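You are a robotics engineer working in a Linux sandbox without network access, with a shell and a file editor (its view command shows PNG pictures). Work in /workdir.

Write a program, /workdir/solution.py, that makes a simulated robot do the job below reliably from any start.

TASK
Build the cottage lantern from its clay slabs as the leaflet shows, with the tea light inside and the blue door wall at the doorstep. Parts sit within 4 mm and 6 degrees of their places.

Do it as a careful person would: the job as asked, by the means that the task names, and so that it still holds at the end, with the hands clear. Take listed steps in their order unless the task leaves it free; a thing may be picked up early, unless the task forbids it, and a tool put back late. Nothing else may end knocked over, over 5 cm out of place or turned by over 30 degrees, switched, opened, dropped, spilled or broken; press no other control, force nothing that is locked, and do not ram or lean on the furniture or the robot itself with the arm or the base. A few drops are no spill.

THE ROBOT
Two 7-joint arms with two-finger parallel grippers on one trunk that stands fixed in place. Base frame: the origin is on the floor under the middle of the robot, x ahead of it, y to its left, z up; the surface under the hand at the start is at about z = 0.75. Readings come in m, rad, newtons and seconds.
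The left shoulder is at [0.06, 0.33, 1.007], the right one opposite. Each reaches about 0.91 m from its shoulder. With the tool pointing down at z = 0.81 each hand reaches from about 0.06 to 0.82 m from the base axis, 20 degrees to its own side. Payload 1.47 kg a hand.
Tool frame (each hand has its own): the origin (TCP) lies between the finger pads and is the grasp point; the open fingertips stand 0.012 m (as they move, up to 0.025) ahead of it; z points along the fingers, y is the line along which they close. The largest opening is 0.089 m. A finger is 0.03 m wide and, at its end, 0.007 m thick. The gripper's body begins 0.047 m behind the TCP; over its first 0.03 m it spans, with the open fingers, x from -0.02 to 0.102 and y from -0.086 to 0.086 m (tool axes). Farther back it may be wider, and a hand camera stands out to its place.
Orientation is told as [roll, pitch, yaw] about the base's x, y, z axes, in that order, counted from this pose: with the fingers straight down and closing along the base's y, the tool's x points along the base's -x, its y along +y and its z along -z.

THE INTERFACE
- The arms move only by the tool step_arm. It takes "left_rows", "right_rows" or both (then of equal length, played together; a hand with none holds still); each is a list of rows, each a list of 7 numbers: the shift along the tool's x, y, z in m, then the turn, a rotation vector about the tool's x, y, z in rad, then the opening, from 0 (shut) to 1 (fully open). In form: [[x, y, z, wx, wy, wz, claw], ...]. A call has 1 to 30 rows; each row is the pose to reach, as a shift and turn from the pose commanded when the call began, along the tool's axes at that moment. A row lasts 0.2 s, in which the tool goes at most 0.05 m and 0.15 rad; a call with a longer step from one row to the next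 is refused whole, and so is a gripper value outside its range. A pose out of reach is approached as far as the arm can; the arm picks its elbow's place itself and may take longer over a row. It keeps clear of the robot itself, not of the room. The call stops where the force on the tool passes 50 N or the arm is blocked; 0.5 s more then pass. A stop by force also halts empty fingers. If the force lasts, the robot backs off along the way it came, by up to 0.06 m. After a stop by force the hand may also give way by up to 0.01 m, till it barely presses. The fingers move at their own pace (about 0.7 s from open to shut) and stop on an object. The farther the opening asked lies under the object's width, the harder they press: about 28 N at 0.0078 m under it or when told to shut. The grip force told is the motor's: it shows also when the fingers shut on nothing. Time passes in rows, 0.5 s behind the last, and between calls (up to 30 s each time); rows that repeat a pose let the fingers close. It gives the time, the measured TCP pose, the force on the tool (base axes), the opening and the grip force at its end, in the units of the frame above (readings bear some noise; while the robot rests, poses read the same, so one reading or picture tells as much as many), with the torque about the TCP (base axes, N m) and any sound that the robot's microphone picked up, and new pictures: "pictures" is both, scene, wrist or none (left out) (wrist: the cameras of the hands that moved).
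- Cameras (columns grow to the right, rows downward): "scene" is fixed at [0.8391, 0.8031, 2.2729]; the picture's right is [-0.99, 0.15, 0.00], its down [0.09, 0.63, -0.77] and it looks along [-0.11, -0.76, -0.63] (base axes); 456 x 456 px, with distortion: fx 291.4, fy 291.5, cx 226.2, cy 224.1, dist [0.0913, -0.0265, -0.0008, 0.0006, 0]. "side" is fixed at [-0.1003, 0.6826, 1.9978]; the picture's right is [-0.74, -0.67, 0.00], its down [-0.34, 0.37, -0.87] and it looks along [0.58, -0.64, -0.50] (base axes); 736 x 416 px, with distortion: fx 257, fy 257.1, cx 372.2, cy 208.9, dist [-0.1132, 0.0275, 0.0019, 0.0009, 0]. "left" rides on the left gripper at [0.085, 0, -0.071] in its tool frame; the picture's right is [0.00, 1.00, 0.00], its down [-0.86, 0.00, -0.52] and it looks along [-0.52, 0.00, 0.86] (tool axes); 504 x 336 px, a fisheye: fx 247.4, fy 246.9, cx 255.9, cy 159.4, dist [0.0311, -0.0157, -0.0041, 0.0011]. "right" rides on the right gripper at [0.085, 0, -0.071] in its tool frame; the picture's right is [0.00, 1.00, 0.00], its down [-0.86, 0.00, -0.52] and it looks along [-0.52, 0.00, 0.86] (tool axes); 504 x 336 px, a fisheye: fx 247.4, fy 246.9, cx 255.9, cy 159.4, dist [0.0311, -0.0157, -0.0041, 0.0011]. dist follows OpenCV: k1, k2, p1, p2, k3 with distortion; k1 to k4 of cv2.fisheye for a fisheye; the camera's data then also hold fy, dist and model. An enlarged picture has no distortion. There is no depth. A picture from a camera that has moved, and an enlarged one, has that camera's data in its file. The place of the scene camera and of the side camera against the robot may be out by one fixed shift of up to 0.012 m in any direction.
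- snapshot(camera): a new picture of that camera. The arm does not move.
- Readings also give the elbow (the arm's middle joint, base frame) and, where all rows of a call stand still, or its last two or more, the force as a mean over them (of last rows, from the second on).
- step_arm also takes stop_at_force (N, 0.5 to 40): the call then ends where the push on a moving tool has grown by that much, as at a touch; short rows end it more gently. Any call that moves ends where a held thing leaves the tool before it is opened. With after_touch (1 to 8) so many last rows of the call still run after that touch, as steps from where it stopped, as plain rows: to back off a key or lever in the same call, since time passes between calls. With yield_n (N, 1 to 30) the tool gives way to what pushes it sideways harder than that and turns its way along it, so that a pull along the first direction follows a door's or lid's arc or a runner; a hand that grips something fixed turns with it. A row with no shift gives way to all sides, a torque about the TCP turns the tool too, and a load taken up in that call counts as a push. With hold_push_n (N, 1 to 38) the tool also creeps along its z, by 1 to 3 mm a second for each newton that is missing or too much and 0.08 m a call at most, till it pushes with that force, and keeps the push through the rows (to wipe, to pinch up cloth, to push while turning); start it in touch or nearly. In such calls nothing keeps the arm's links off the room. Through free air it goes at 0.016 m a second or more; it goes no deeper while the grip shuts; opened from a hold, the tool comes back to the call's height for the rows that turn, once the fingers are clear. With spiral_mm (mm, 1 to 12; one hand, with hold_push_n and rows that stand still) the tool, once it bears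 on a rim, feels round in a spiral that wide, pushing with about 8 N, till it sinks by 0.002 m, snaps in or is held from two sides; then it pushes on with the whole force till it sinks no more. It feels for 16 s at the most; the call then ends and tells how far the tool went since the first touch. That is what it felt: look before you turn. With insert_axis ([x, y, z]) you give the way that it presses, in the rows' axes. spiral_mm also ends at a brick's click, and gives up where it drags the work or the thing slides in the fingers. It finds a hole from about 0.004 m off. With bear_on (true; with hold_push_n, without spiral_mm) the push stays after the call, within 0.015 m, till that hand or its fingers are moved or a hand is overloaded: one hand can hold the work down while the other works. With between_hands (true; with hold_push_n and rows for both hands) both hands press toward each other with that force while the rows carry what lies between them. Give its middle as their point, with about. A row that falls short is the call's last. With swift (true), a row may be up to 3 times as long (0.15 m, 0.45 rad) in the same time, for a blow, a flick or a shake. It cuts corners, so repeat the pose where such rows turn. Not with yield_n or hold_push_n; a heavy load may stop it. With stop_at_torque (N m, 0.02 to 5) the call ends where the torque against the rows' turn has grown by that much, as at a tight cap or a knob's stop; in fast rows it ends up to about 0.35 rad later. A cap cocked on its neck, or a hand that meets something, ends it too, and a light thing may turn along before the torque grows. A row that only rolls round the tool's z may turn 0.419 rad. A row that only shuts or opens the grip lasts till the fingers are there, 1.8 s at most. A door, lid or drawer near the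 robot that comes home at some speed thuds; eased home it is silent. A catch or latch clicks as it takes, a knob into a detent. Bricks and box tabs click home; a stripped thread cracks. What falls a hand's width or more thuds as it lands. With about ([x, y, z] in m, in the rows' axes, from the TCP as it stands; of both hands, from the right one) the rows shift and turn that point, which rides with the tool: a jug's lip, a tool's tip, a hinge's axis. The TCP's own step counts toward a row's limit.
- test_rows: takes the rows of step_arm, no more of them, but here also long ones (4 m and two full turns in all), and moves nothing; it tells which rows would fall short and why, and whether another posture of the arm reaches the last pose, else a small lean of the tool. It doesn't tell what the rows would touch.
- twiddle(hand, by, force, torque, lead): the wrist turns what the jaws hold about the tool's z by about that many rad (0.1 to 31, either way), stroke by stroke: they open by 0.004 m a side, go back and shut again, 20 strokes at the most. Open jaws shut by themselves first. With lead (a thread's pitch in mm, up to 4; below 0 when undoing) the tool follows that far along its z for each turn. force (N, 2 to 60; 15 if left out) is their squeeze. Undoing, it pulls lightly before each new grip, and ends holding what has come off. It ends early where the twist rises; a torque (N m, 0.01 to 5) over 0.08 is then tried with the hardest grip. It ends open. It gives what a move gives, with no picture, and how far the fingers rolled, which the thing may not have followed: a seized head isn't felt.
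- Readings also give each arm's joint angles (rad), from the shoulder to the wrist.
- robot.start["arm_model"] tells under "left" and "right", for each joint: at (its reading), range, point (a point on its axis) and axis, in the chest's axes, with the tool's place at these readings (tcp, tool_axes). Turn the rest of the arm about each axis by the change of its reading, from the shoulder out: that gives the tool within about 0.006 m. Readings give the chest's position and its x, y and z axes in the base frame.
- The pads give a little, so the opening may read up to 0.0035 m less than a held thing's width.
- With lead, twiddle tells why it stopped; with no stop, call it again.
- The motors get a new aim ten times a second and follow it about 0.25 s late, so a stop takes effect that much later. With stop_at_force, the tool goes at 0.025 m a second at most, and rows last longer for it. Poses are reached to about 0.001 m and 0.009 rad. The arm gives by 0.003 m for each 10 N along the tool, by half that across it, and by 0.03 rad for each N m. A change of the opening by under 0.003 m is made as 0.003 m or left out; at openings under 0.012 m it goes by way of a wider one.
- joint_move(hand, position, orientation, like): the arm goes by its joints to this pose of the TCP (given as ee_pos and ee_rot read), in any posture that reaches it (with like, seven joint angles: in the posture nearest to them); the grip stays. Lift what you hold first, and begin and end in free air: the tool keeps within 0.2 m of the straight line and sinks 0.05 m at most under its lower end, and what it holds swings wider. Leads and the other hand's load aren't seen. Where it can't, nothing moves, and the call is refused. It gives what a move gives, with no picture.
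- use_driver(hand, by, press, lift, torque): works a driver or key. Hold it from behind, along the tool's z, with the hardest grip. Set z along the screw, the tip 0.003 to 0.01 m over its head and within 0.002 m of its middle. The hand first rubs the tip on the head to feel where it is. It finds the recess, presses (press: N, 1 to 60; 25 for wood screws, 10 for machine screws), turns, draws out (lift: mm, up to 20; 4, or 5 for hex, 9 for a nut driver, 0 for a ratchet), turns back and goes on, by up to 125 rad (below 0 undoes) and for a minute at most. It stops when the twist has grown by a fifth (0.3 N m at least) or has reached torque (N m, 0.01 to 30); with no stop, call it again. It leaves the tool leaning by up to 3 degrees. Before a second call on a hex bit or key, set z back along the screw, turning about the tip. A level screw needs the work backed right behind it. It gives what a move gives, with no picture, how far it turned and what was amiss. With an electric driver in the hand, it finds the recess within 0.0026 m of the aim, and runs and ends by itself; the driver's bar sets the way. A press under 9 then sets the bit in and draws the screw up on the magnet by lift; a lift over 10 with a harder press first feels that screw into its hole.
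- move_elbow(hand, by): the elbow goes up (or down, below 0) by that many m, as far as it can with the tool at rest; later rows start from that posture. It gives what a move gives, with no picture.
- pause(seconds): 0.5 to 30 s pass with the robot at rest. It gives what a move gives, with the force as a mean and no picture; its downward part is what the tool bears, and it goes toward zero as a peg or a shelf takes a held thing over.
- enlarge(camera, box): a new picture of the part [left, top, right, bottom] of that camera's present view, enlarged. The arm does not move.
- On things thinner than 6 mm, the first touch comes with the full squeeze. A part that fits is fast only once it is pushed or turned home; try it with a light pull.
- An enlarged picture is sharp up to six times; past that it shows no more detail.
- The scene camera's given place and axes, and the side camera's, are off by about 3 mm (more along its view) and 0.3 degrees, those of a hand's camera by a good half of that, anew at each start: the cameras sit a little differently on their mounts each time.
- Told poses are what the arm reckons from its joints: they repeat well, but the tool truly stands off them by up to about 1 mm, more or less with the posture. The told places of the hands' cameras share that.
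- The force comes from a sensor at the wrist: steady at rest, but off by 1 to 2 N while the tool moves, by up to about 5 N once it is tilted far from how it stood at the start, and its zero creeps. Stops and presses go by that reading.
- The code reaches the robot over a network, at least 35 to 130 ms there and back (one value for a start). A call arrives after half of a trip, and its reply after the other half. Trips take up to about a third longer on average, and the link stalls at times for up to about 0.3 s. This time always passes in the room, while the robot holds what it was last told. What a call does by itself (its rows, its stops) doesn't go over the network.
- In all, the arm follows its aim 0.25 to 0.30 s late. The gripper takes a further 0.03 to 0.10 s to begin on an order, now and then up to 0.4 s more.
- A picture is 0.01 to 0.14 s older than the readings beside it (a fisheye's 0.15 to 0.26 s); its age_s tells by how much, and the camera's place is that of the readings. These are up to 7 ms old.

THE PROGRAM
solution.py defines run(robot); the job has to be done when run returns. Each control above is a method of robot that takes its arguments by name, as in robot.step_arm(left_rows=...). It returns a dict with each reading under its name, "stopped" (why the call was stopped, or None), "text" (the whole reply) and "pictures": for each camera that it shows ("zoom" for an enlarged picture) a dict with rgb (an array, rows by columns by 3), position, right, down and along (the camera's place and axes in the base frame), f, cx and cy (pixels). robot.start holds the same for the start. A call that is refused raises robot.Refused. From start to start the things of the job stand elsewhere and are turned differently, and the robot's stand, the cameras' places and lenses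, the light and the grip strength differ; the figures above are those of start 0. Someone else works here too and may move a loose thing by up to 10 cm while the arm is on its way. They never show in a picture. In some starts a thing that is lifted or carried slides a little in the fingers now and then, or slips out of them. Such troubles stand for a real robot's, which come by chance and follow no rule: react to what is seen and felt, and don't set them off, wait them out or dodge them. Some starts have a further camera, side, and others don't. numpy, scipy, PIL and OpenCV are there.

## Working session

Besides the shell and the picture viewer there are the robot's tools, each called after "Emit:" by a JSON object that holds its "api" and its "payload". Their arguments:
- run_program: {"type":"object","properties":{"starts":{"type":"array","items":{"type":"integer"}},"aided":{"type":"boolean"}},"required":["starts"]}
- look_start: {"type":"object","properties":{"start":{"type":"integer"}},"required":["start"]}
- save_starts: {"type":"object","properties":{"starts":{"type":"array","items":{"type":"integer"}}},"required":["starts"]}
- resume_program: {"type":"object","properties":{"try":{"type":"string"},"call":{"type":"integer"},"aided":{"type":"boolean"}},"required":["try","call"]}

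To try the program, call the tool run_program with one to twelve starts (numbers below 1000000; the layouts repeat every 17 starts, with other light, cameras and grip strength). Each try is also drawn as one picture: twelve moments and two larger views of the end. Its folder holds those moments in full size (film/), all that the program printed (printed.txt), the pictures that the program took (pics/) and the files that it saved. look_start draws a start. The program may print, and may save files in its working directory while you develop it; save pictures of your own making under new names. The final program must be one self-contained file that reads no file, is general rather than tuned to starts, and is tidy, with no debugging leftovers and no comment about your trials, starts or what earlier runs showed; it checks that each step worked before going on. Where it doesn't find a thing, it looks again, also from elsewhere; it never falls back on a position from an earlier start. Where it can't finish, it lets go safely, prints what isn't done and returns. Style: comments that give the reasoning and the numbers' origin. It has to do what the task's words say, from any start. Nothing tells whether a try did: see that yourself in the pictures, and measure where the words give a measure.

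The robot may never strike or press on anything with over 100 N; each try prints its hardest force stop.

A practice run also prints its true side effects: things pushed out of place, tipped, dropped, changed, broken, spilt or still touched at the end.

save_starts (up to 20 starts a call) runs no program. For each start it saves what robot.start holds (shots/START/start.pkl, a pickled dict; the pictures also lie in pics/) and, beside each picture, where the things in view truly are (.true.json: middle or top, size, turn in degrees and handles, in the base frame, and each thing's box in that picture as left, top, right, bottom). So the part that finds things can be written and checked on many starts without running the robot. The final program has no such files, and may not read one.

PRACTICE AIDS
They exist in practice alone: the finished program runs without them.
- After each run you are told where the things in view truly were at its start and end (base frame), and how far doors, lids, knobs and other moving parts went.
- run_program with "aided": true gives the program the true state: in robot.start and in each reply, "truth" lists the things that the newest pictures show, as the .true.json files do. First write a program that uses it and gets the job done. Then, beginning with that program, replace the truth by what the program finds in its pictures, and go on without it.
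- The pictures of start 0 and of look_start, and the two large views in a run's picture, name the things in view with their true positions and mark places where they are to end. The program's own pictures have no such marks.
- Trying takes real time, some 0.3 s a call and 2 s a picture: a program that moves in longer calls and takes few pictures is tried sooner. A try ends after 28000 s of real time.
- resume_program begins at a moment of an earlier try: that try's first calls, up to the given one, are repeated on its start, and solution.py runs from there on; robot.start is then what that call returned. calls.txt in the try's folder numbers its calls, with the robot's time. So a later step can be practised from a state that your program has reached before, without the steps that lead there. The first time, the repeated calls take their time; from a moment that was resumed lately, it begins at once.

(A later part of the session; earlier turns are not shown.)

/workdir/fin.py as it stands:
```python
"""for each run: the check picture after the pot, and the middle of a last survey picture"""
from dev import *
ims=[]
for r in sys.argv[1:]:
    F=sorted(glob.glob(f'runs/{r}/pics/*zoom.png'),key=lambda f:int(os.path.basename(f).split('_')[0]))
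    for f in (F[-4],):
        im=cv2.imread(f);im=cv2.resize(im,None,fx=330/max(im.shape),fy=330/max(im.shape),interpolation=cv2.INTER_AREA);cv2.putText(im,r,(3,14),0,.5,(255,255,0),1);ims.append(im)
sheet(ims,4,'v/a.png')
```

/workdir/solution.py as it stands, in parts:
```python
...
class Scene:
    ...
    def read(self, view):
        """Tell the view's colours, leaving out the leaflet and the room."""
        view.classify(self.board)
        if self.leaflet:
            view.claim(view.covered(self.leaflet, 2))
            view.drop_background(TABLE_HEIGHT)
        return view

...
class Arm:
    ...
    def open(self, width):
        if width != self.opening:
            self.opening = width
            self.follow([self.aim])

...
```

View /workdir/v/a.png

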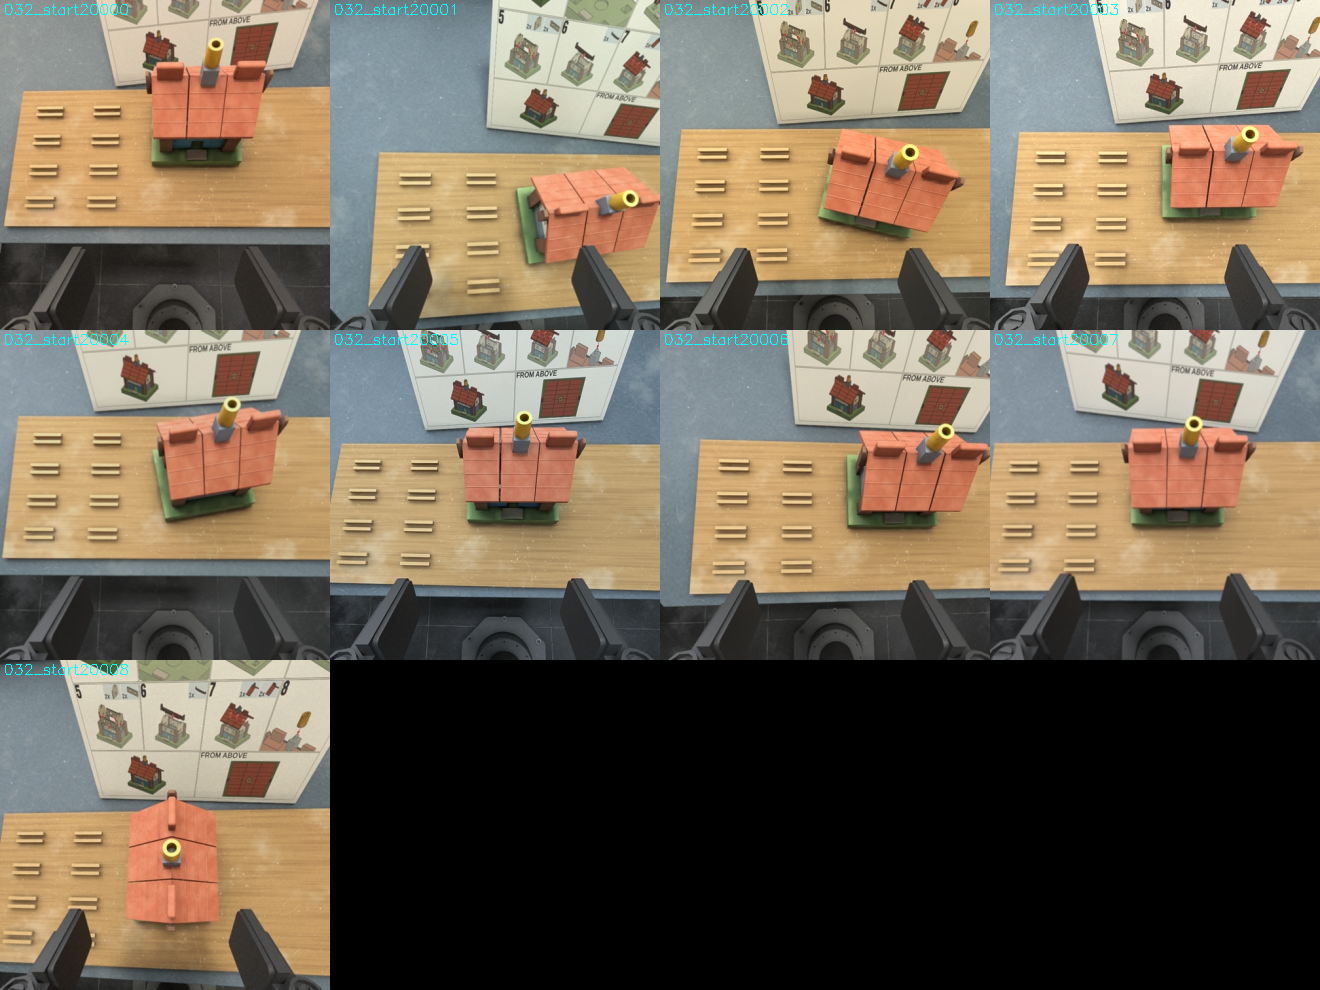

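Emit:
{"api": "run_program", "payload": {"starts": [20009,20010,20011,20012,20013,20014,20015,20016]}}

```text
start 20009: the program ran to its end; ended at 741 s after 388 calls; force stops 0; side effects: none; picture: runs/033_start20009/film.png
truly, at the start (base frame, m): green floor slab middle [0.62, -0.076, 0.773], turned -90.0 degrees; battery tea light middle [0.481, -0.153, 0.778], turned 165.0 degrees; brown corner post middle [0.532, -0.466, 0.806], turned -31.0 degrees; brown corner post middle [0.397, -0.199, 0.796], turned 54.0 degrees; brown corner post middle [0.535, -0.21, 0.806], turned -40.0 degrees; brown corner post middle [0.718, -0.551, 0.762], turned -7.0 degrees; door wall middle [0.537, 0.119, 0.779], turned -90.0 degrees; long grey wall middle [0.467, 0.12, 0.779], turned -90.0 degrees; short grey wall middle [0.467, 0.25, 0.779], turned -90.0 degrees; short grey wall middle [0.537, 0.249, 0.779], turned -90.0 degrees; window wall middle [0.607, 0.119, 0.779], turned -90.0 degrees; window wall middle [0.677, 0.118, 0.779], turned -90.0 degrees; gable wall middle [0.607, 0.249, 0.795], turned -90.0 degrees; gable wall middle [0.677, 0.248, 0.795], turned -90.0 degrees; ridge beam middle [0.445, -0.033, 0.778], turned -56.0 degrees; crested roof piece middle [0.655, -0.236, 0.795], turned -90.0 degrees
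truly, at the end (base frame, m): green floor slab middle [0.621, -0.076, 0.773], turned -90.0 degrees; battery tea light middle [0.621, -0.076, 0.796], turned -147.0 degrees; brown corner post middle [0.579, -0.014, 0.812], turned 90.0 degrees; brown corner post middle [0.662, -0.138, 0.812], turned -90.0 degrees; brown corner post middle [0.663, -0.014, 0.812], turned 0.0 degrees; brown corner post middle [0.578, -0.138, 0.812], turned 180.0 degrees; door wall middle [0.579, -0.076, 0.801], turned -90.0 degrees; long grey wall middle [0.663, -0.076, 0.801], turned -90.0 degrees; short grey wall middle [0.621, -0.014, 0.801], turned 0.0 degrees; short grey wall middle [0.621, -0.139, 0.801], turned 0.0 degrees; window wall middle [0.663, -0.076, 0.839], turned -90.0 degrees; window wall middle [0.579, -0.077, 0.839], turned -90.0 degrees; gable wall middle [0.621, -0.014, 0.855], turned 0.0 degrees; gable wall middle [0.621, -0.138, 0.855], turned 180.0 degrees; ridge beam middle [0.621, -0.076, 0.891], turned -90.0 degrees; crested roof piece middle [0.621, -0.132, 0.887], turned -90.0 degrees
The lantern is built.

start 20010: the program ran to its end; ended at 859 s after 426 calls; force stops 0; side effects: none; picture: runs/033_start20010/film.png
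truly, at the start (base frame, m): green floor slab middle [0.567, 0.072, 0.773], turned -173.0 degrees; battery tea light middle [0.387, -0.176, 0.778], turned -171.0 degrees; brown corner post middle [0.539, -0.304, 0.806], turned -125.0 degrees; brown corner post middle [0.462, -0.285, 0.806], turned 74.0 degrees; brown corner post middle [0.47, -0.221, 0.806], turned -33.0 degrees; brown corner post middle [0.427, -0.004, 0.806], turned 11.0 degrees; door wall middle [0.5, 0.275, 0.779], turned -90.0 degrees; long grey wall middle [0.43, 0.275, 0.779], turned -90.0 degrees; short grey wall middle [0.43, 0.405, 0.779], turned -90.0 degrees; short grey wall middle [0.5, 0.405, 0.779], turned -90.0 degrees; window wall middle [0.57, 0.275, 0.779], turned -90.0 degrees; window wall middle [0.64, 0.275, 0.779], turned -90.0 degrees; gable wall middle [0.57, 0.405, 0.795], turned -90.0 degrees; gable wall middle [0.64, 0.405, 0.795], turned -90.0 degrees; ridge beam middle [0.347, 0.253, 0.757], turned 83.0 degrees; crested roof piece middle [0.62, -0.08, 0.795], turned -90.0 degrees
truly, at the end (base frame, m): green floor slab middle [0.567, 0.072, 0.773], turned -173.0 degrees; battery tea light middle [0.567, 0.073, 0.796], turned 130.0 degrees; brown corner post middle [0.501, 0.106, 0.812], turned 96.0 degrees; brown corner post middle [0.51, 0.023, 0.812], turned -173.0 degrees; brown corner post middle [0.624, 0.121, 0.812], turned 7.0 degrees; brown corner post middle [0.634, 0.037, 0.812], turned -83.0 degrees; door wall middle [0.563, 0.114, 0.801], turned -173.0 degrees; long grey wall middle [0.573, 0.03, 0.801], turned -173.0 degrees; short grey wall middle [0.629, 0.079, 0.801], turned -83.0 degrees; short grey wall middle [0.505, 0.064, 0.801], turned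 -83.0 degrees; window wall middle [0.563, 0.114, 0.839], turned -173.0 degrees; window wall middle [0.572, 0.029, 0.839], turned -173.0 degrees; gable wall middle [0.63, 0.08, 0.855], turned 97.0 degrees; gable wall middle [0.505, 0.065, 0.855], turned 96.0 degrees; ridge beam middle [0.568, 0.072, 0.891], turned -173.0 degrees; crested roof piece middle [0.622, 0.079, 0.887], turned 7.0 degrees
The lantern is built.

start 20011: the program ran to its end; ended at 714 s after 398 calls; force stops 0; side effects: none; picture: runs/033_start20011/film.png
truly, at the start (base frame, m): green floor slab middle [0.633, -0.025, 0.773], turned 176.0 degrees; battery tea light middle [0.482, -0.168, 0.778], turned -16.0 degrees; brown corner post middle [0.433, 0.02, 0.806], turned 5.0 degrees; brown corner post middle [0.478, -0.528, 0.762], turned -151.0 degrees; brown corner post middle [0.601, -0.5, 0.796], turned 14.0 degrees; brown corner post middle [0.415, -0.31, 0.796], turned -172.0 degrees; door wall middle [0.55, 0.125, 0.779], turned -90.0 degrees; long grey wall middle [0.48, 0.125, 0.779], turned -90.0 degrees; short grey wall middle [0.48, 0.255, 0.779], turned -90.0 degrees; short grey wall middle [0.55, 0.255, 0.779], turned -90.0 degrees; window wall middle [0.62, 0.125, 0.779], turned -90.0 degrees; window wall middle [0.69, 0.125, 0.779], turned -90.0 degrees; gable wall middle [0.62, 0.255, 0.795], turned -90.0 degrees; gable wall middle [0.69, 0.255, 0.795], turned -90.0 degrees; ridge beam middle [0.396, -0.163, 0.757], turned -95.0 degrees; crested roof piece middle [0.67, -0.23, 0.795], turned -90.0 degrees
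truly, at the end (base frame, m): green floor slab middle [0.633, -0.025, 0.773], turned 176.0 degrees; battery tea light middle [0.634, -0.025, 0.796], turned -84.0 degrees; brown corner post middle [0.698, 0.013, 0.812], turned -4.0 degrees; brown corner post middle [0.568, -0.062, 0.812], turned -94.0 degrees; brown corner post middle [0.574, 0.021, 0.812], turned 86.0 degrees; brown corner post middle [0.692, -0.071, 0.812], turned -95.0 degrees; door wall middle [0.637, 0.017, 0.801], turned 176.0 degrees; long grey wall middle [0.631, -0.066, 0.801], turned -4.0 degrees; short grey wall middle [0.696, -0.029, 0.801], turned -94.0 degrees; short grey wall middle [0.571, -0.021, 0.801], turned -94.0 degrees; window wall middle [0.636, 0.017, 0.839], turned 176.0 degrees; window wall middle [0.631, -0.067, 0.839], turned -4.0 degrees; gable wall middle [0.696, -0.029, 0.855], turned -94.0 degrees; gable wall middle [0.571, -0.02, 0.855], turned -94.0 degrees; ridge beam middle [0.632, -0.024, 0.891], turned -4.0 degrees; crested roof piece middle [0.577, -0.02, 0.887], turned 176.0 degrees
The lantern is built.

start 20012: the program ran to its end; ended at 719 s after 401 calls; force stops 0; side effects: none; picture: runs/033_start20012/film.png
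truly, at the start (base frame, m): green floor slab middle [0.683, -0.101, 0.773], turned -90.0 degrees; battery tea light middle [0.461, -0.199, 0.773], turned -178.0 degrees; brown corner post middle [0.688, -0.415, 0.806], turned 87.0 degrees; brown corner post middle [0.564, -0.35, 0.806], turned 109.0 degrees; brown corner post middle [0.574, -0.165, 0.806], turned 164.0 degrees; brown corner post middle [0.638, -0.342, 0.806], turned -2.0 degrees; door wall middle [0.597, 0.094, 0.779], turned -90.0 degrees; long grey wall middle [0.527, 0.093, 0.779], turned -90.0 degrees; short grey wall middle [0.527, 0.223, 0.779], turned -90.0 degrees; short grey wall middle [0.597, 0.224, 0.779], turned -90.0 degrees; window wall middle [0.667, 0.094, 0.779], turned -90.0 degrees; window wall middle [0.737, 0.094, 0.779], turned -90.0 degrees; gable wall middle [0.667, 0.224, 0.795], turned -90.0 degrees; gable wall middle [0.737, 0.224, 0.795], turned -90.0 degrees; ridge beam middle [0.526, -0.184, 0.778], turned 86.0 degrees; crested roof piece middle [0.718, -0.261, 0.795], turned -90.0 degrees
truly, at the end (base frame, m): green floor slab middle [0.683, -0.101, 0.773], turned -90.0 degrees; battery tea light middle [0.683, -0.101, 0.796], turned 8.0 degrees; brown corner post middle [0.641, -0.164, 0.812], turned -180.0 degrees; brown corner post middle [0.726, -0.163, 0.812], turned -90.0 degrees; brown corner post middle [0.725, -0.039, 0.812], turned 0.0 degrees; brown corner post middle [0.641, -0.039, 0.812], turned 90.0 degrees; door wall middle [0.642, -0.102, 0.801], turned 90.0 degrees; long grey wall middle [0.725, -0.101, 0.801], turned -90.0 degrees; short grey wall middle [0.684, -0.163, 0.801], turned -180.0 degrees; short grey wall middle [0.684, -0.039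, 0.801], turned -180.0 degrees; window wall middle [0.726, -0.101, 0.839], turned -90.0 degrees; window wall middle [0.641, -0.102, 0.839], turned -90.0 degrees; gable wall middle [0.684, -0.163, 0.855], turned 0.0 degrees; gable wall middle [0.684, -0.039, 0.855], turned 0.0 degrees; ridge beam middle [0.685, -0.101, 0.891], turned 90.0 degrees; crested roof piece middle [0.685, -0.156, 0.887], turned -90.0 degrees
Looking again: the ridge beam has slipped out of the fingers
The lantern is built.

start 20013: the program ran to its end; ended at 732 s after 390 calls; force stops 0; side effects: none; picture: runs/033_start20013/film.png
truly, at the start (base frame, m): green floor slab middle [0.632, 0.006, 0.773], turned -91.0 degrees; battery tea light middle [0.487, -0.161, 0.778], turned -15.0 degrees; brown corner post middle [0.762, 0.135, 0.806], turned 41.0 degrees; brown corner post middle [0.557, -0.398, 0.796], turned -12.0 degrees; brown corner post middle [0.486, -0.321, 0.806], turned 78.0 degrees; brown corner post middle [0.489, -0.007, 0.806], turned -179.0 degrees; door wall middle [0.6, 0.225, 0.779], turned -90.0 degrees; long grey wall middle [0.53, 0.225, 0.779], turned -90.0 degrees; short grey wall middle [0.53, 0.355, 0.779], turned -90.0 degrees; short grey wall middle [0.6, 0.355, 0.779], turned -90.0 degrees; window wall middle [0.67, 0.225, 0.779], turned -90.0 degrees; window wall middle [0.74, 0.225, 0.779], turned -90.0 degrees; gable wall middle [0.67, 0.355, 0.795], turned -90.0 degrees; gable wall middle [0.74, 0.355, 0.795], turned -90.0 degrees; ridge beam middle [0.487, 0.126, 0.778], turned -98.0 degrees; crested roof piece middle [0.72, -0.13, 0.795], turned -90.0 degrees
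truly, at the end (base frame, m): green floor slab middle [0.632, 0.006, 0.773], turned -91.0 degrees; battery tea light middle [0.632, 0.006, 0.796], turned 103.0 degrees; brown corner post middle [0.589, -0.055, 0.812], turned 179.0 degrees; brown corner post middle [0.674, -0.056, 0.812], turned -91.0 degrees; brown corner post middle [0.591, 0.069, 0.812], turned 89.0 degrees; brown corner post middle [0.675, 0.068, 0.812], turned -1.0 degrees; door wall middle [0.59, 0.006, 0.801], turned 89.0 degrees; long grey wall middle [0.675, 0.006, 0.801], turned -91.0 degrees; short grey wall middle [0.633, 0.069, 0.801], turned -1.0 degrees; short grey wall middle [0.632, -0.056, 0.801], turned 179.0 degrees; window wall middle [0.675, 0.006, 0.839], turned 89.0 degrees; window wall middle [0.59, 0.007, 0.839], turned -91.0 degrees; gable wall middle [0.634, 0.068, 0.855], turned 179.0 degrees; gable wall middle [0.632, -0.056, 0.855], turned 179.0 degrees; ridge beam middle [0.633, 0.006, 0.891], turned 89.0 degrees; crested roof piece middle [0.633, -0.049, 0.887], turned -91.0 degrees
The lantern is built.

start 20014: the program ran to its end; ended at 691 s after 389 calls; force stops 0; side effects: none; picture: runs/033_start20014/film.png
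truly, at the start (base frame, m): green floor slab middle [0.631, -0.011, 0.773], turned -90.0 degrees; battery tea light middle [0.432, -0.203, 0.778], turned 46.0 degrees; brown corner post middle [0.433, -0.316, 0.806], turned 34.0 degrees; brown corner post middle [0.524, -0.031, 0.806], turned -94.0 degrees; brown corner post middle [0.476, -0.404, 0.806], turned 105.0 degrees; brown corner post middle [0.529, -0.29, 0.806], turned 134.0 degrees; door wall middle [0.546, 0.184, 0.779], turned -90.0 degrees; long grey wall middle [0.476, 0.184, 0.779], turned -90.0 degrees; short grey wall middle [0.477, 0.314, 0.779], turned -90.0 degrees; short grey wall middle [0.547, 0.314, 0.779], turned -90.0 degrees; window wall middle [0.616, 0.184, 0.779], turned -90.0 degrees; window wall middle [0.686, 0.184, 0.779], turned -90.0 degrees; gable wall middle [0.617, 0.314, 0.795], turned -90.0 degrees; gable wall middle [0.687, 0.314, 0.795], turned -90.0 degrees; ridge beam middle [0.481, -0.011, 0.778], turned -90.0 degrees; crested roof piece middle [0.666, -0.171, 0.795], turned -90.0 degrees
truly, at the end (base frame, m): green floor slab middle [0.631, -0.011, 0.773], turned -90.0 degrees; battery tea light middle [0.632, -0.011, 0.796], turned 70.0 degrees; brown corner post middle [0.589, -0.073, 0.812], turned 180.0 degrees; brown corner post middle [0.674, 0.051, 0.812], turned 0.0 degrees; brown corner post middle [0.59, 0.051, 0.812], turned 90.0 degrees; brown corner post middle [0.673, -0.073, 0.812], turned -90.0 degrees; door wall middle [0.59, -0.011, 0.801], turned -90.0 degrees; long grey wall middle [0.673, -0.01, 0.801], turned -90.0 degrees; short grey wall middle [0.632, 0.051, 0.801], turned 0.0 degrees; short grey wall middle [0.632, -0.073, 0.801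], turned 0.0 degrees; window wall middle [0.589, -0.011, 0.839], turned -90.0 degrees; window wall middle [0.674, -0.011, 0.839], turned -90.0 degrees; gable wall middle [0.631, 0.051, 0.855], turned 180.0 degrees; gable wall middle [0.631, -0.073, 0.855], turned 0.0 degrees; ridge beam middle [0.631, -0.011, 0.891], turned -90.0 degrees; crested roof piece middle [0.631, -0.066, 0.887], turned 90.0 degrees
The lantern is built.

start 20015: the program ran to its end; ended at 821 s after 475 calls; force stops 0; side effects: none; picture: runs/033_start20015/film.png
truly, at the start (base frame, m): green floor slab middle [0.632, -0.03, 0.773], turned -90.0 degrees; battery tea light middle [0.488, -0.17, 0.778], turned 171.0 degrees; brown corner post middle [0.556, -0.256, 0.806], turned 134.0 degrees; brown corner post middle [0.411, -0.113, 0.796], turned 125.0 degrees; brown corner post middle [0.625, -0.505, 0.762], turned -14.0 degrees; brown corner post middle [0.413, -0.284, 0.796], turned 0.0 degrees; door wall middle [0.546, 0.164, 0.779], turned -90.0 degrees; long grey wall middle [0.476, 0.164, 0.779], turned -90.0 degrees; short grey wall middle [0.475, 0.294, 0.779], turned -90.0 degrees; short grey wall middle [0.545, 0.294, 0.779], turned -90.0 degrees; window wall middle [0.616, 0.165, 0.779], turned -90.0 degrees; window wall middle [0.686, 0.165, 0.779], turned -90.0 degrees; gable wall middle [0.615, 0.295, 0.795], turned -90.0 degrees; gable wall middle [0.685, 0.295, 0.795], turned -90.0 degrees; ridge beam middle [0.527, 0.002, 0.778], turned -94.0 degrees; crested roof piece middle [0.668, -0.216, 0.795], turned -179.0 degrees
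truly, at the end (base frame, m): green floor slab middle [0.633, -0.03, 0.773], turned -90.0 degrees; battery tea light middle [0.633, -0.03, 0.796], turned 173.0 degrees; brown corner post middle [0.674, 0.032, 0.812], turned 0.0 degrees; brown corner post middle [0.675, -0.092, 0.812], turned -90.0 degrees; brown corner post middle [0.59, 0.031, 0.812], turned -179.0 degrees; brown corner post middle [0.591, -0.093, 0.812], turned -180.0 degrees; door wall middle [0.591, -0.031, 0.801], turned -90.0 degrees; long grey wall middle [0.675, -0.029, 0.801], turned -90.0 degrees; short grey wall middle [0.634, -0.092, 0.801], turned 0.0 degrees; short grey wall middle [0.633, 0.032, 0.801], turned 1.0 degrees; window wall middle [0.675, -0.031, 0.839], turned -90.0 degrees; window wall middle [0.591, -0.031, 0.839], turned -89.0 degrees; gable wall middle [0.632, 0.032, 0.855], turned -179.0 degrees; gable wall middle [0.634, -0.093, 0.855], turned 0.0 degrees; ridge beam middle [0.633, -0.03, 0.891], turned 91.0 degrees; crested roof piece middle [0.632, 0.026, 0.887], turned -89.0 degrees
Looking again: the gable wall has slipped out of the fingers
The lantern is built.

start 20016: the program ran to its end; ended at 743 s after 424 calls; force stops 0; side effects: none; picture: runs/033_start20016/film.png
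truly, at the start (base frame, m): green floor slab middle [0.557, -0.117, 0.773], turned 12.0 degrees; battery tea light middle [0.405, -0.283, 0.778], turned 133.0 degrees; brown corner post middle [0.428, -0.206, 0.806], turned 81.0 degrees; brown corner post middle [0.535, -0.441, 0.806], turned 15.0 degrees; brown corner post middle [0.453, -0.42, 0.806], turned 110.0 degrees; brown corner post middle [0.389, -0.409, 0.806], turned 78.0 degrees; door wall middle [0.484, 0.064, 0.779], turned -89.0 degrees; long grey wall middle [0.414, 0.064, 0.779], turned -89.0 degrees; short grey wall middle [0.412, 0.193, 0.779], turned -89.0 degrees; short grey wall middle [0.482, 0.194, 0.779], turned -89.0 degrees; window wall middle [0.554, 0.065, 0.779], turned -89.0 degrees; window wall middle [0.624, 0.066, 0.779], turned -89.0 degrees; gable wall middle [0.552, 0.195, 0.795], turned -89.0 degrees; gable wall middle [0.622, 0.196, 0.795], turned -89.0 degrees; ridge beam middle [0.392, -0.107, 0.778], turned 90.0 degrees; crested roof piece middle [0.59, -0.267, 0.795], turned 87.0 degrees
truly, at the end (base frame, m): green floor slab middle [0.557, -0.117, 0.773], turned 12.0 degrees; battery tea light middle [0.557, -0.118, 0.796], turned -147.0 degrees; brown corner post middle [0.505, -0.171, 0.812], turned -168.0 degrees; brown corner post middle [0.61, -0.063, 0.812], turned 12.0 degrees; brown corner post middle [0.627, -0.146, 0.812], turned -78.0 degrees; brown corner post middle [0.488, -0.089, 0.812], turned 102.0 degrees; door wall middle [0.566, -0.158, 0.801], turned -168.0 degrees; long grey wall middle [0.549, -0.076, 0.801], turned 12.0 degrees; short grey wall middle [0.619, -0.105, 0.801], turned 102.0 degrees; short grey wall middle [0.496, -0.13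, 0.801], turned 102.0 degrees; window wall middle [0.567, -0.159, 0.839], turned -168.0 degrees; window wall middle [0.549, -0.076, 0.839], turned -168.0 degrees; gable wall middle [0.619, -0.105, 0.855], turned 102.0 degrees; gable wall middle [0.497, -0.13, 0.855], turned 102.0 degrees; ridge beam middle [0.559, -0.117, 0.891], turned -168.0 degrees; crested roof piece middle [0.611, -0.106, 0.887], turned 12.0 degrees
Looking again: the corner post has slipped out of the fingers
Looking again: the crested roof has slipped out of the fingers
The lantern is built.
```

```bash
cd /workdir && cmp solution.py v/final_032.py && echo same && python3 fin.py 033_start20009 033_start20010 033_start20011 033_start20012 033_start20013 033_start20014 033_start20015 033_start20016 && timeout 550 python3 t36.py 033 20009,.621,-.076,-90 20010,.567,.072,-173 20011,.633,-.025,176 20012,.683,-.101,-90 20013,.632,.006,-91 20014,.631,-.011,-90 20015,.633,-.03,-90 20016,.557,-.117,12; for r in runs/032_* runs/033_*; do echo "$r: $(tr '\n' '|' < $r/printed.txt)"; done
```

```text
same
033_start20009 1.8mm [0.3 1.1 1.3] 0.6d | 1.0mm [-0.1  0.2  1. ] 0.5d | 1.8mm [-0.9  0.6  1.4] 0.7d | 2.3mm [-1.7  0.3  1.4] 0.3d
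033_start20010 2.1mm [-0.   0.8  2. ] 0.7d | 2.1mm [-0.3 -0.2  2. ] 0.8d | 1.7mm [-0.6  0.5  1.5] 0.9d | 2.3mm [-0.3  0.1  2.3] 0.4d
033_start20011 2.8mm [ 0.7 -0.8  2.6] 1.4d | 1.7mm [0.6 0.2 1.6] 0.5d | 2.6mm [ 1.7 -0.4  1.9] 0.4d | 3.1mm [ 1.9 -1.1  2.3] 0.3d
033_start20012 2.2mm [-0.6  1.3  1.6] 0.3d | 1.9mm [-0.4  1.3  1.4] 0.2d | 2.3mm [-0.8  1.5  1.6] 0.4d | 2.6mm [-1.3  0.7  2.1] 0.4d
033_start20013 1.6mm [-0.1  1.5  0.5] 0.5d | 1.9mm [-0.9  1.5  0.7] 0.5d | 1.8mm [-0.7  1.3  1.1] 0.3d | 2.1mm [-0.8  1.6  1.2] 0.4d
033_start20014 1.3mm [ 0.2 -0.1  1.3] 0.2d | 1.2mm [-0.5 -0.   1.1] 0.4d | 1.4mm [ 0.4 -0.2  1.3] 0.2d | 1.9mm [ 1.1 -0.1  1.5] 0.4d
033_start20015 1.8mm [-0.3  1.2  1.3] 0.8d | 1.8mm [-0.5  0.1  1.7] 0.6d | 1.7mm [-0.1  0.5  1.6] 0.8d | 2.2mm [-0.3  0.4  2.1] 0.2d
033_start20016 2.1mm [0.  0.  2.1] 0.3d | 2.3mm [0.2 0.1 2.3] 0.1d | 2.3mm [ 0.3 -0.2  2.3] 0.3d | 3.0mm [0.3 0.2 3. ] 0.6d
runs/032_start20000: Looking again: the corner post isn't where it was|The lantern is built.|
runs/032_start20001: The lantern is built.|
runs/032_start20002: The lantern is built.|
runs/032_start20003: Looking again: the corner post has slipped out of the fingers|The lantern is built.|
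runs/032_start20004: Looking again: the crested roof has slipped out of the fingers|The lantern is built.|
runs/032_start20005: Looking again: the crested roof isn't where it was|The lantern is built.|
runs/032_start20006: Looking again: the gable wall doesn't go down|Looking again: the crested roof has slipped out of the fingers|The lantern is built.|
runs/032_start20007: Looking again: the chimney roof has slipped out of the fingers|The lantern is built.|
runs/032_start20008: The lantern is built.|
runs/033_start20009: The lantern is built.|
runs/033_start20010: The lantern is built.|
runs/033_start20011: The lantern is built.|
runs/033_start20012: Looking again: the ridge beam has slipped out of the fingers|The lantern is built.|
runs/033_start20013: The lantern is built.|
runs/033_start20014: The lantern is built.|
runs/033_start20015: Looking again: the gable wall has slipped out of the fingers|The lantern is built.|
runs/033_start20016: Looking again: the corner post has slipped out of the fingers|Looking again: the crested roof has slipped out of the fingers|The lantern is built.|
```

View /workdir/v/a.png

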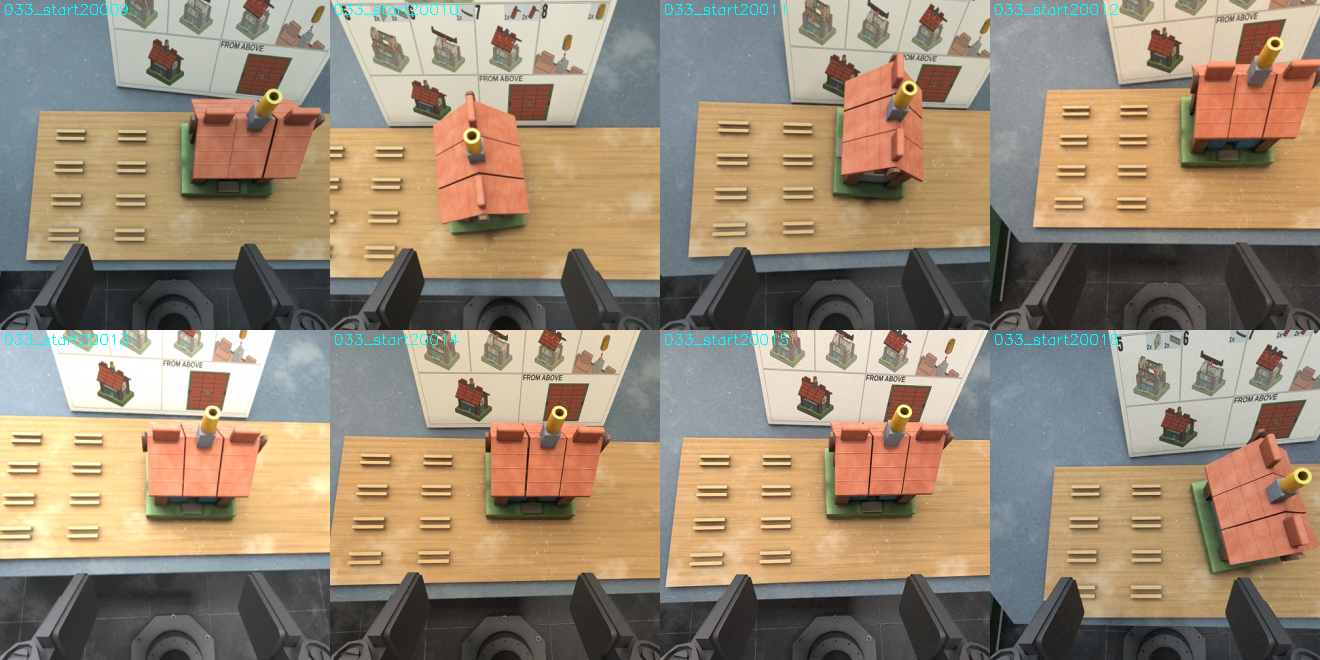

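```bash
cd /workdir && python3 -c "import ast;ast.parse(open('solution.py').read());print('parses')" && wc -l solution.py && grep -nE '^\s*(import|from) ' solution.py; echo '--- file access / truth / trial words:'; grep -nEi 'open\(|imread|imwrite|pickle|np\.(load|save)|truth|aided|trial|debug|TODO|earlier run|start [0-9]' solution.py; echo '--- prints:'; grep -n 'print(' solution.py; echo; sed -n 1,30p solution.py; tail -45 solution.py
```

```text
parses
2200 solution.py
15:import copy
16:import itertools
17:from collections import namedtuple
18:from functools import cached_property, lru_cache, reduce
20:import cv2
21:import numpy as np
22:from scipy.spatial import ConvexHull
23:from scipy.spatial.transform import Rotation
--- file access / truth / trial words:
325:BURNT = 249             # a channel that reads this much may be any brighter in truth
1371:    def open(self, width):
1926:            arm.open(FULL_WIDTH)
1974:        arm.open(leg.opening)
1996:        arm.open(0)
1998:            arm.open(leg.opening)
2005:            giver.open(giver.pinch + 12 * MM)
2067:        arm.open(leg.opening)
--- prints:
2177:                print("Looking again:", trouble)
2192:                print("While leaving:", trouble)
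2194:        print("Not done, not in place: " + ", ".join(missing) if missing else "The lantern is built.")

"""Builds the cottage lantern as its leaflet shows, with both arms and their hand cameras.

1. Each thing is modelled as a few convex pieces. A survey from both hands finds the things
   by their colours, and then fits the models' edges to the pictures.
2. For each place, in the leaflet's order, a planner chooses a part, an arm and a hold. A part
   that lies badly is first set down in a better way, or passed to the other hand.
3. The parts' joints have about 0.6 mm of play a side, less than arm and camera are out by. So
   the house and the held part are fitted to one and the same picture, in which those errors
   cancel. The part is then lowered till it touches, let go, and looked at in its seat.
4. A failed check (a part that has been moved, has slipped or doesn't go in) raises Trouble,
   upon which the bench is surveyed anew and the work goes on from what is seen.

Lengths are in metres, except for the things' sizes and the fits' slack, which are in mm.
"""
import copy
import itertools
from collections import namedtuple
from functools import cached_property, lru_cache, reduce

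import cv2
import numpy as np
from scipy.spatial import ConvexHull
from scipy.spatial.transform import Rotation

MM = 0.001
DEG = np.pi / 180
X, Y, Z = np.eye(3)


# ------------------------------------------------------------------ poses (4 x 4, metres)
        """Set down what the hands hold, on a free spot."""
        for arm in self.arms:
            leg = Planner(self.scene, self.arms, arm.held).way_out() if arm.held else Leg()
            if leg.action:
                self.make(leg)

    def build(self):
        """Work through the leaflet. The bench is surveyed at first, after any trouble, and when
        all seems done. 30 moves or 8 troubles without a further part in its place end the work."""
        scene, stale = self.scene, True
        most = moves = troubles = 0
        while (stale or scene.open_places()) and moves < 30 and troubles < 8:
            moves += 1
            try:
                if stale:
                    self.survey()
                    stale = False
                else:
                    self.advance(scene.open_places())
                    stale = not scene.open_places()
            except Exception as trouble:   # a refused call or a fit that breaks down is a trouble too
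                print("Looking again:", trouble)
                troubles, stale = troubles + 1, True
            if len(scene.placed()) > most:
                most, moves, troubles = len(scene.placed()), 0, 0

    def leave(self):
        """Empty the hands, take them clear, and tell how far the work has got."""
        for _ in range(3):
            try:
                self.let_go()
                if not any(arm.held for arm in self.arms):
                    for arm in self.arms:
                        self.go_home(arm)
                    break
            except Exception as trouble:
                print("While leaving:", trouble)
        missing = [place.kind for step in self.scene.steps for place in step if not place.part]
        print("Not done, not in place: " + ", ".join(missing) if missing else "The lantern is built.")


def run(robot):
    job = Job(robot)
    job.build()
    job.leave()
```

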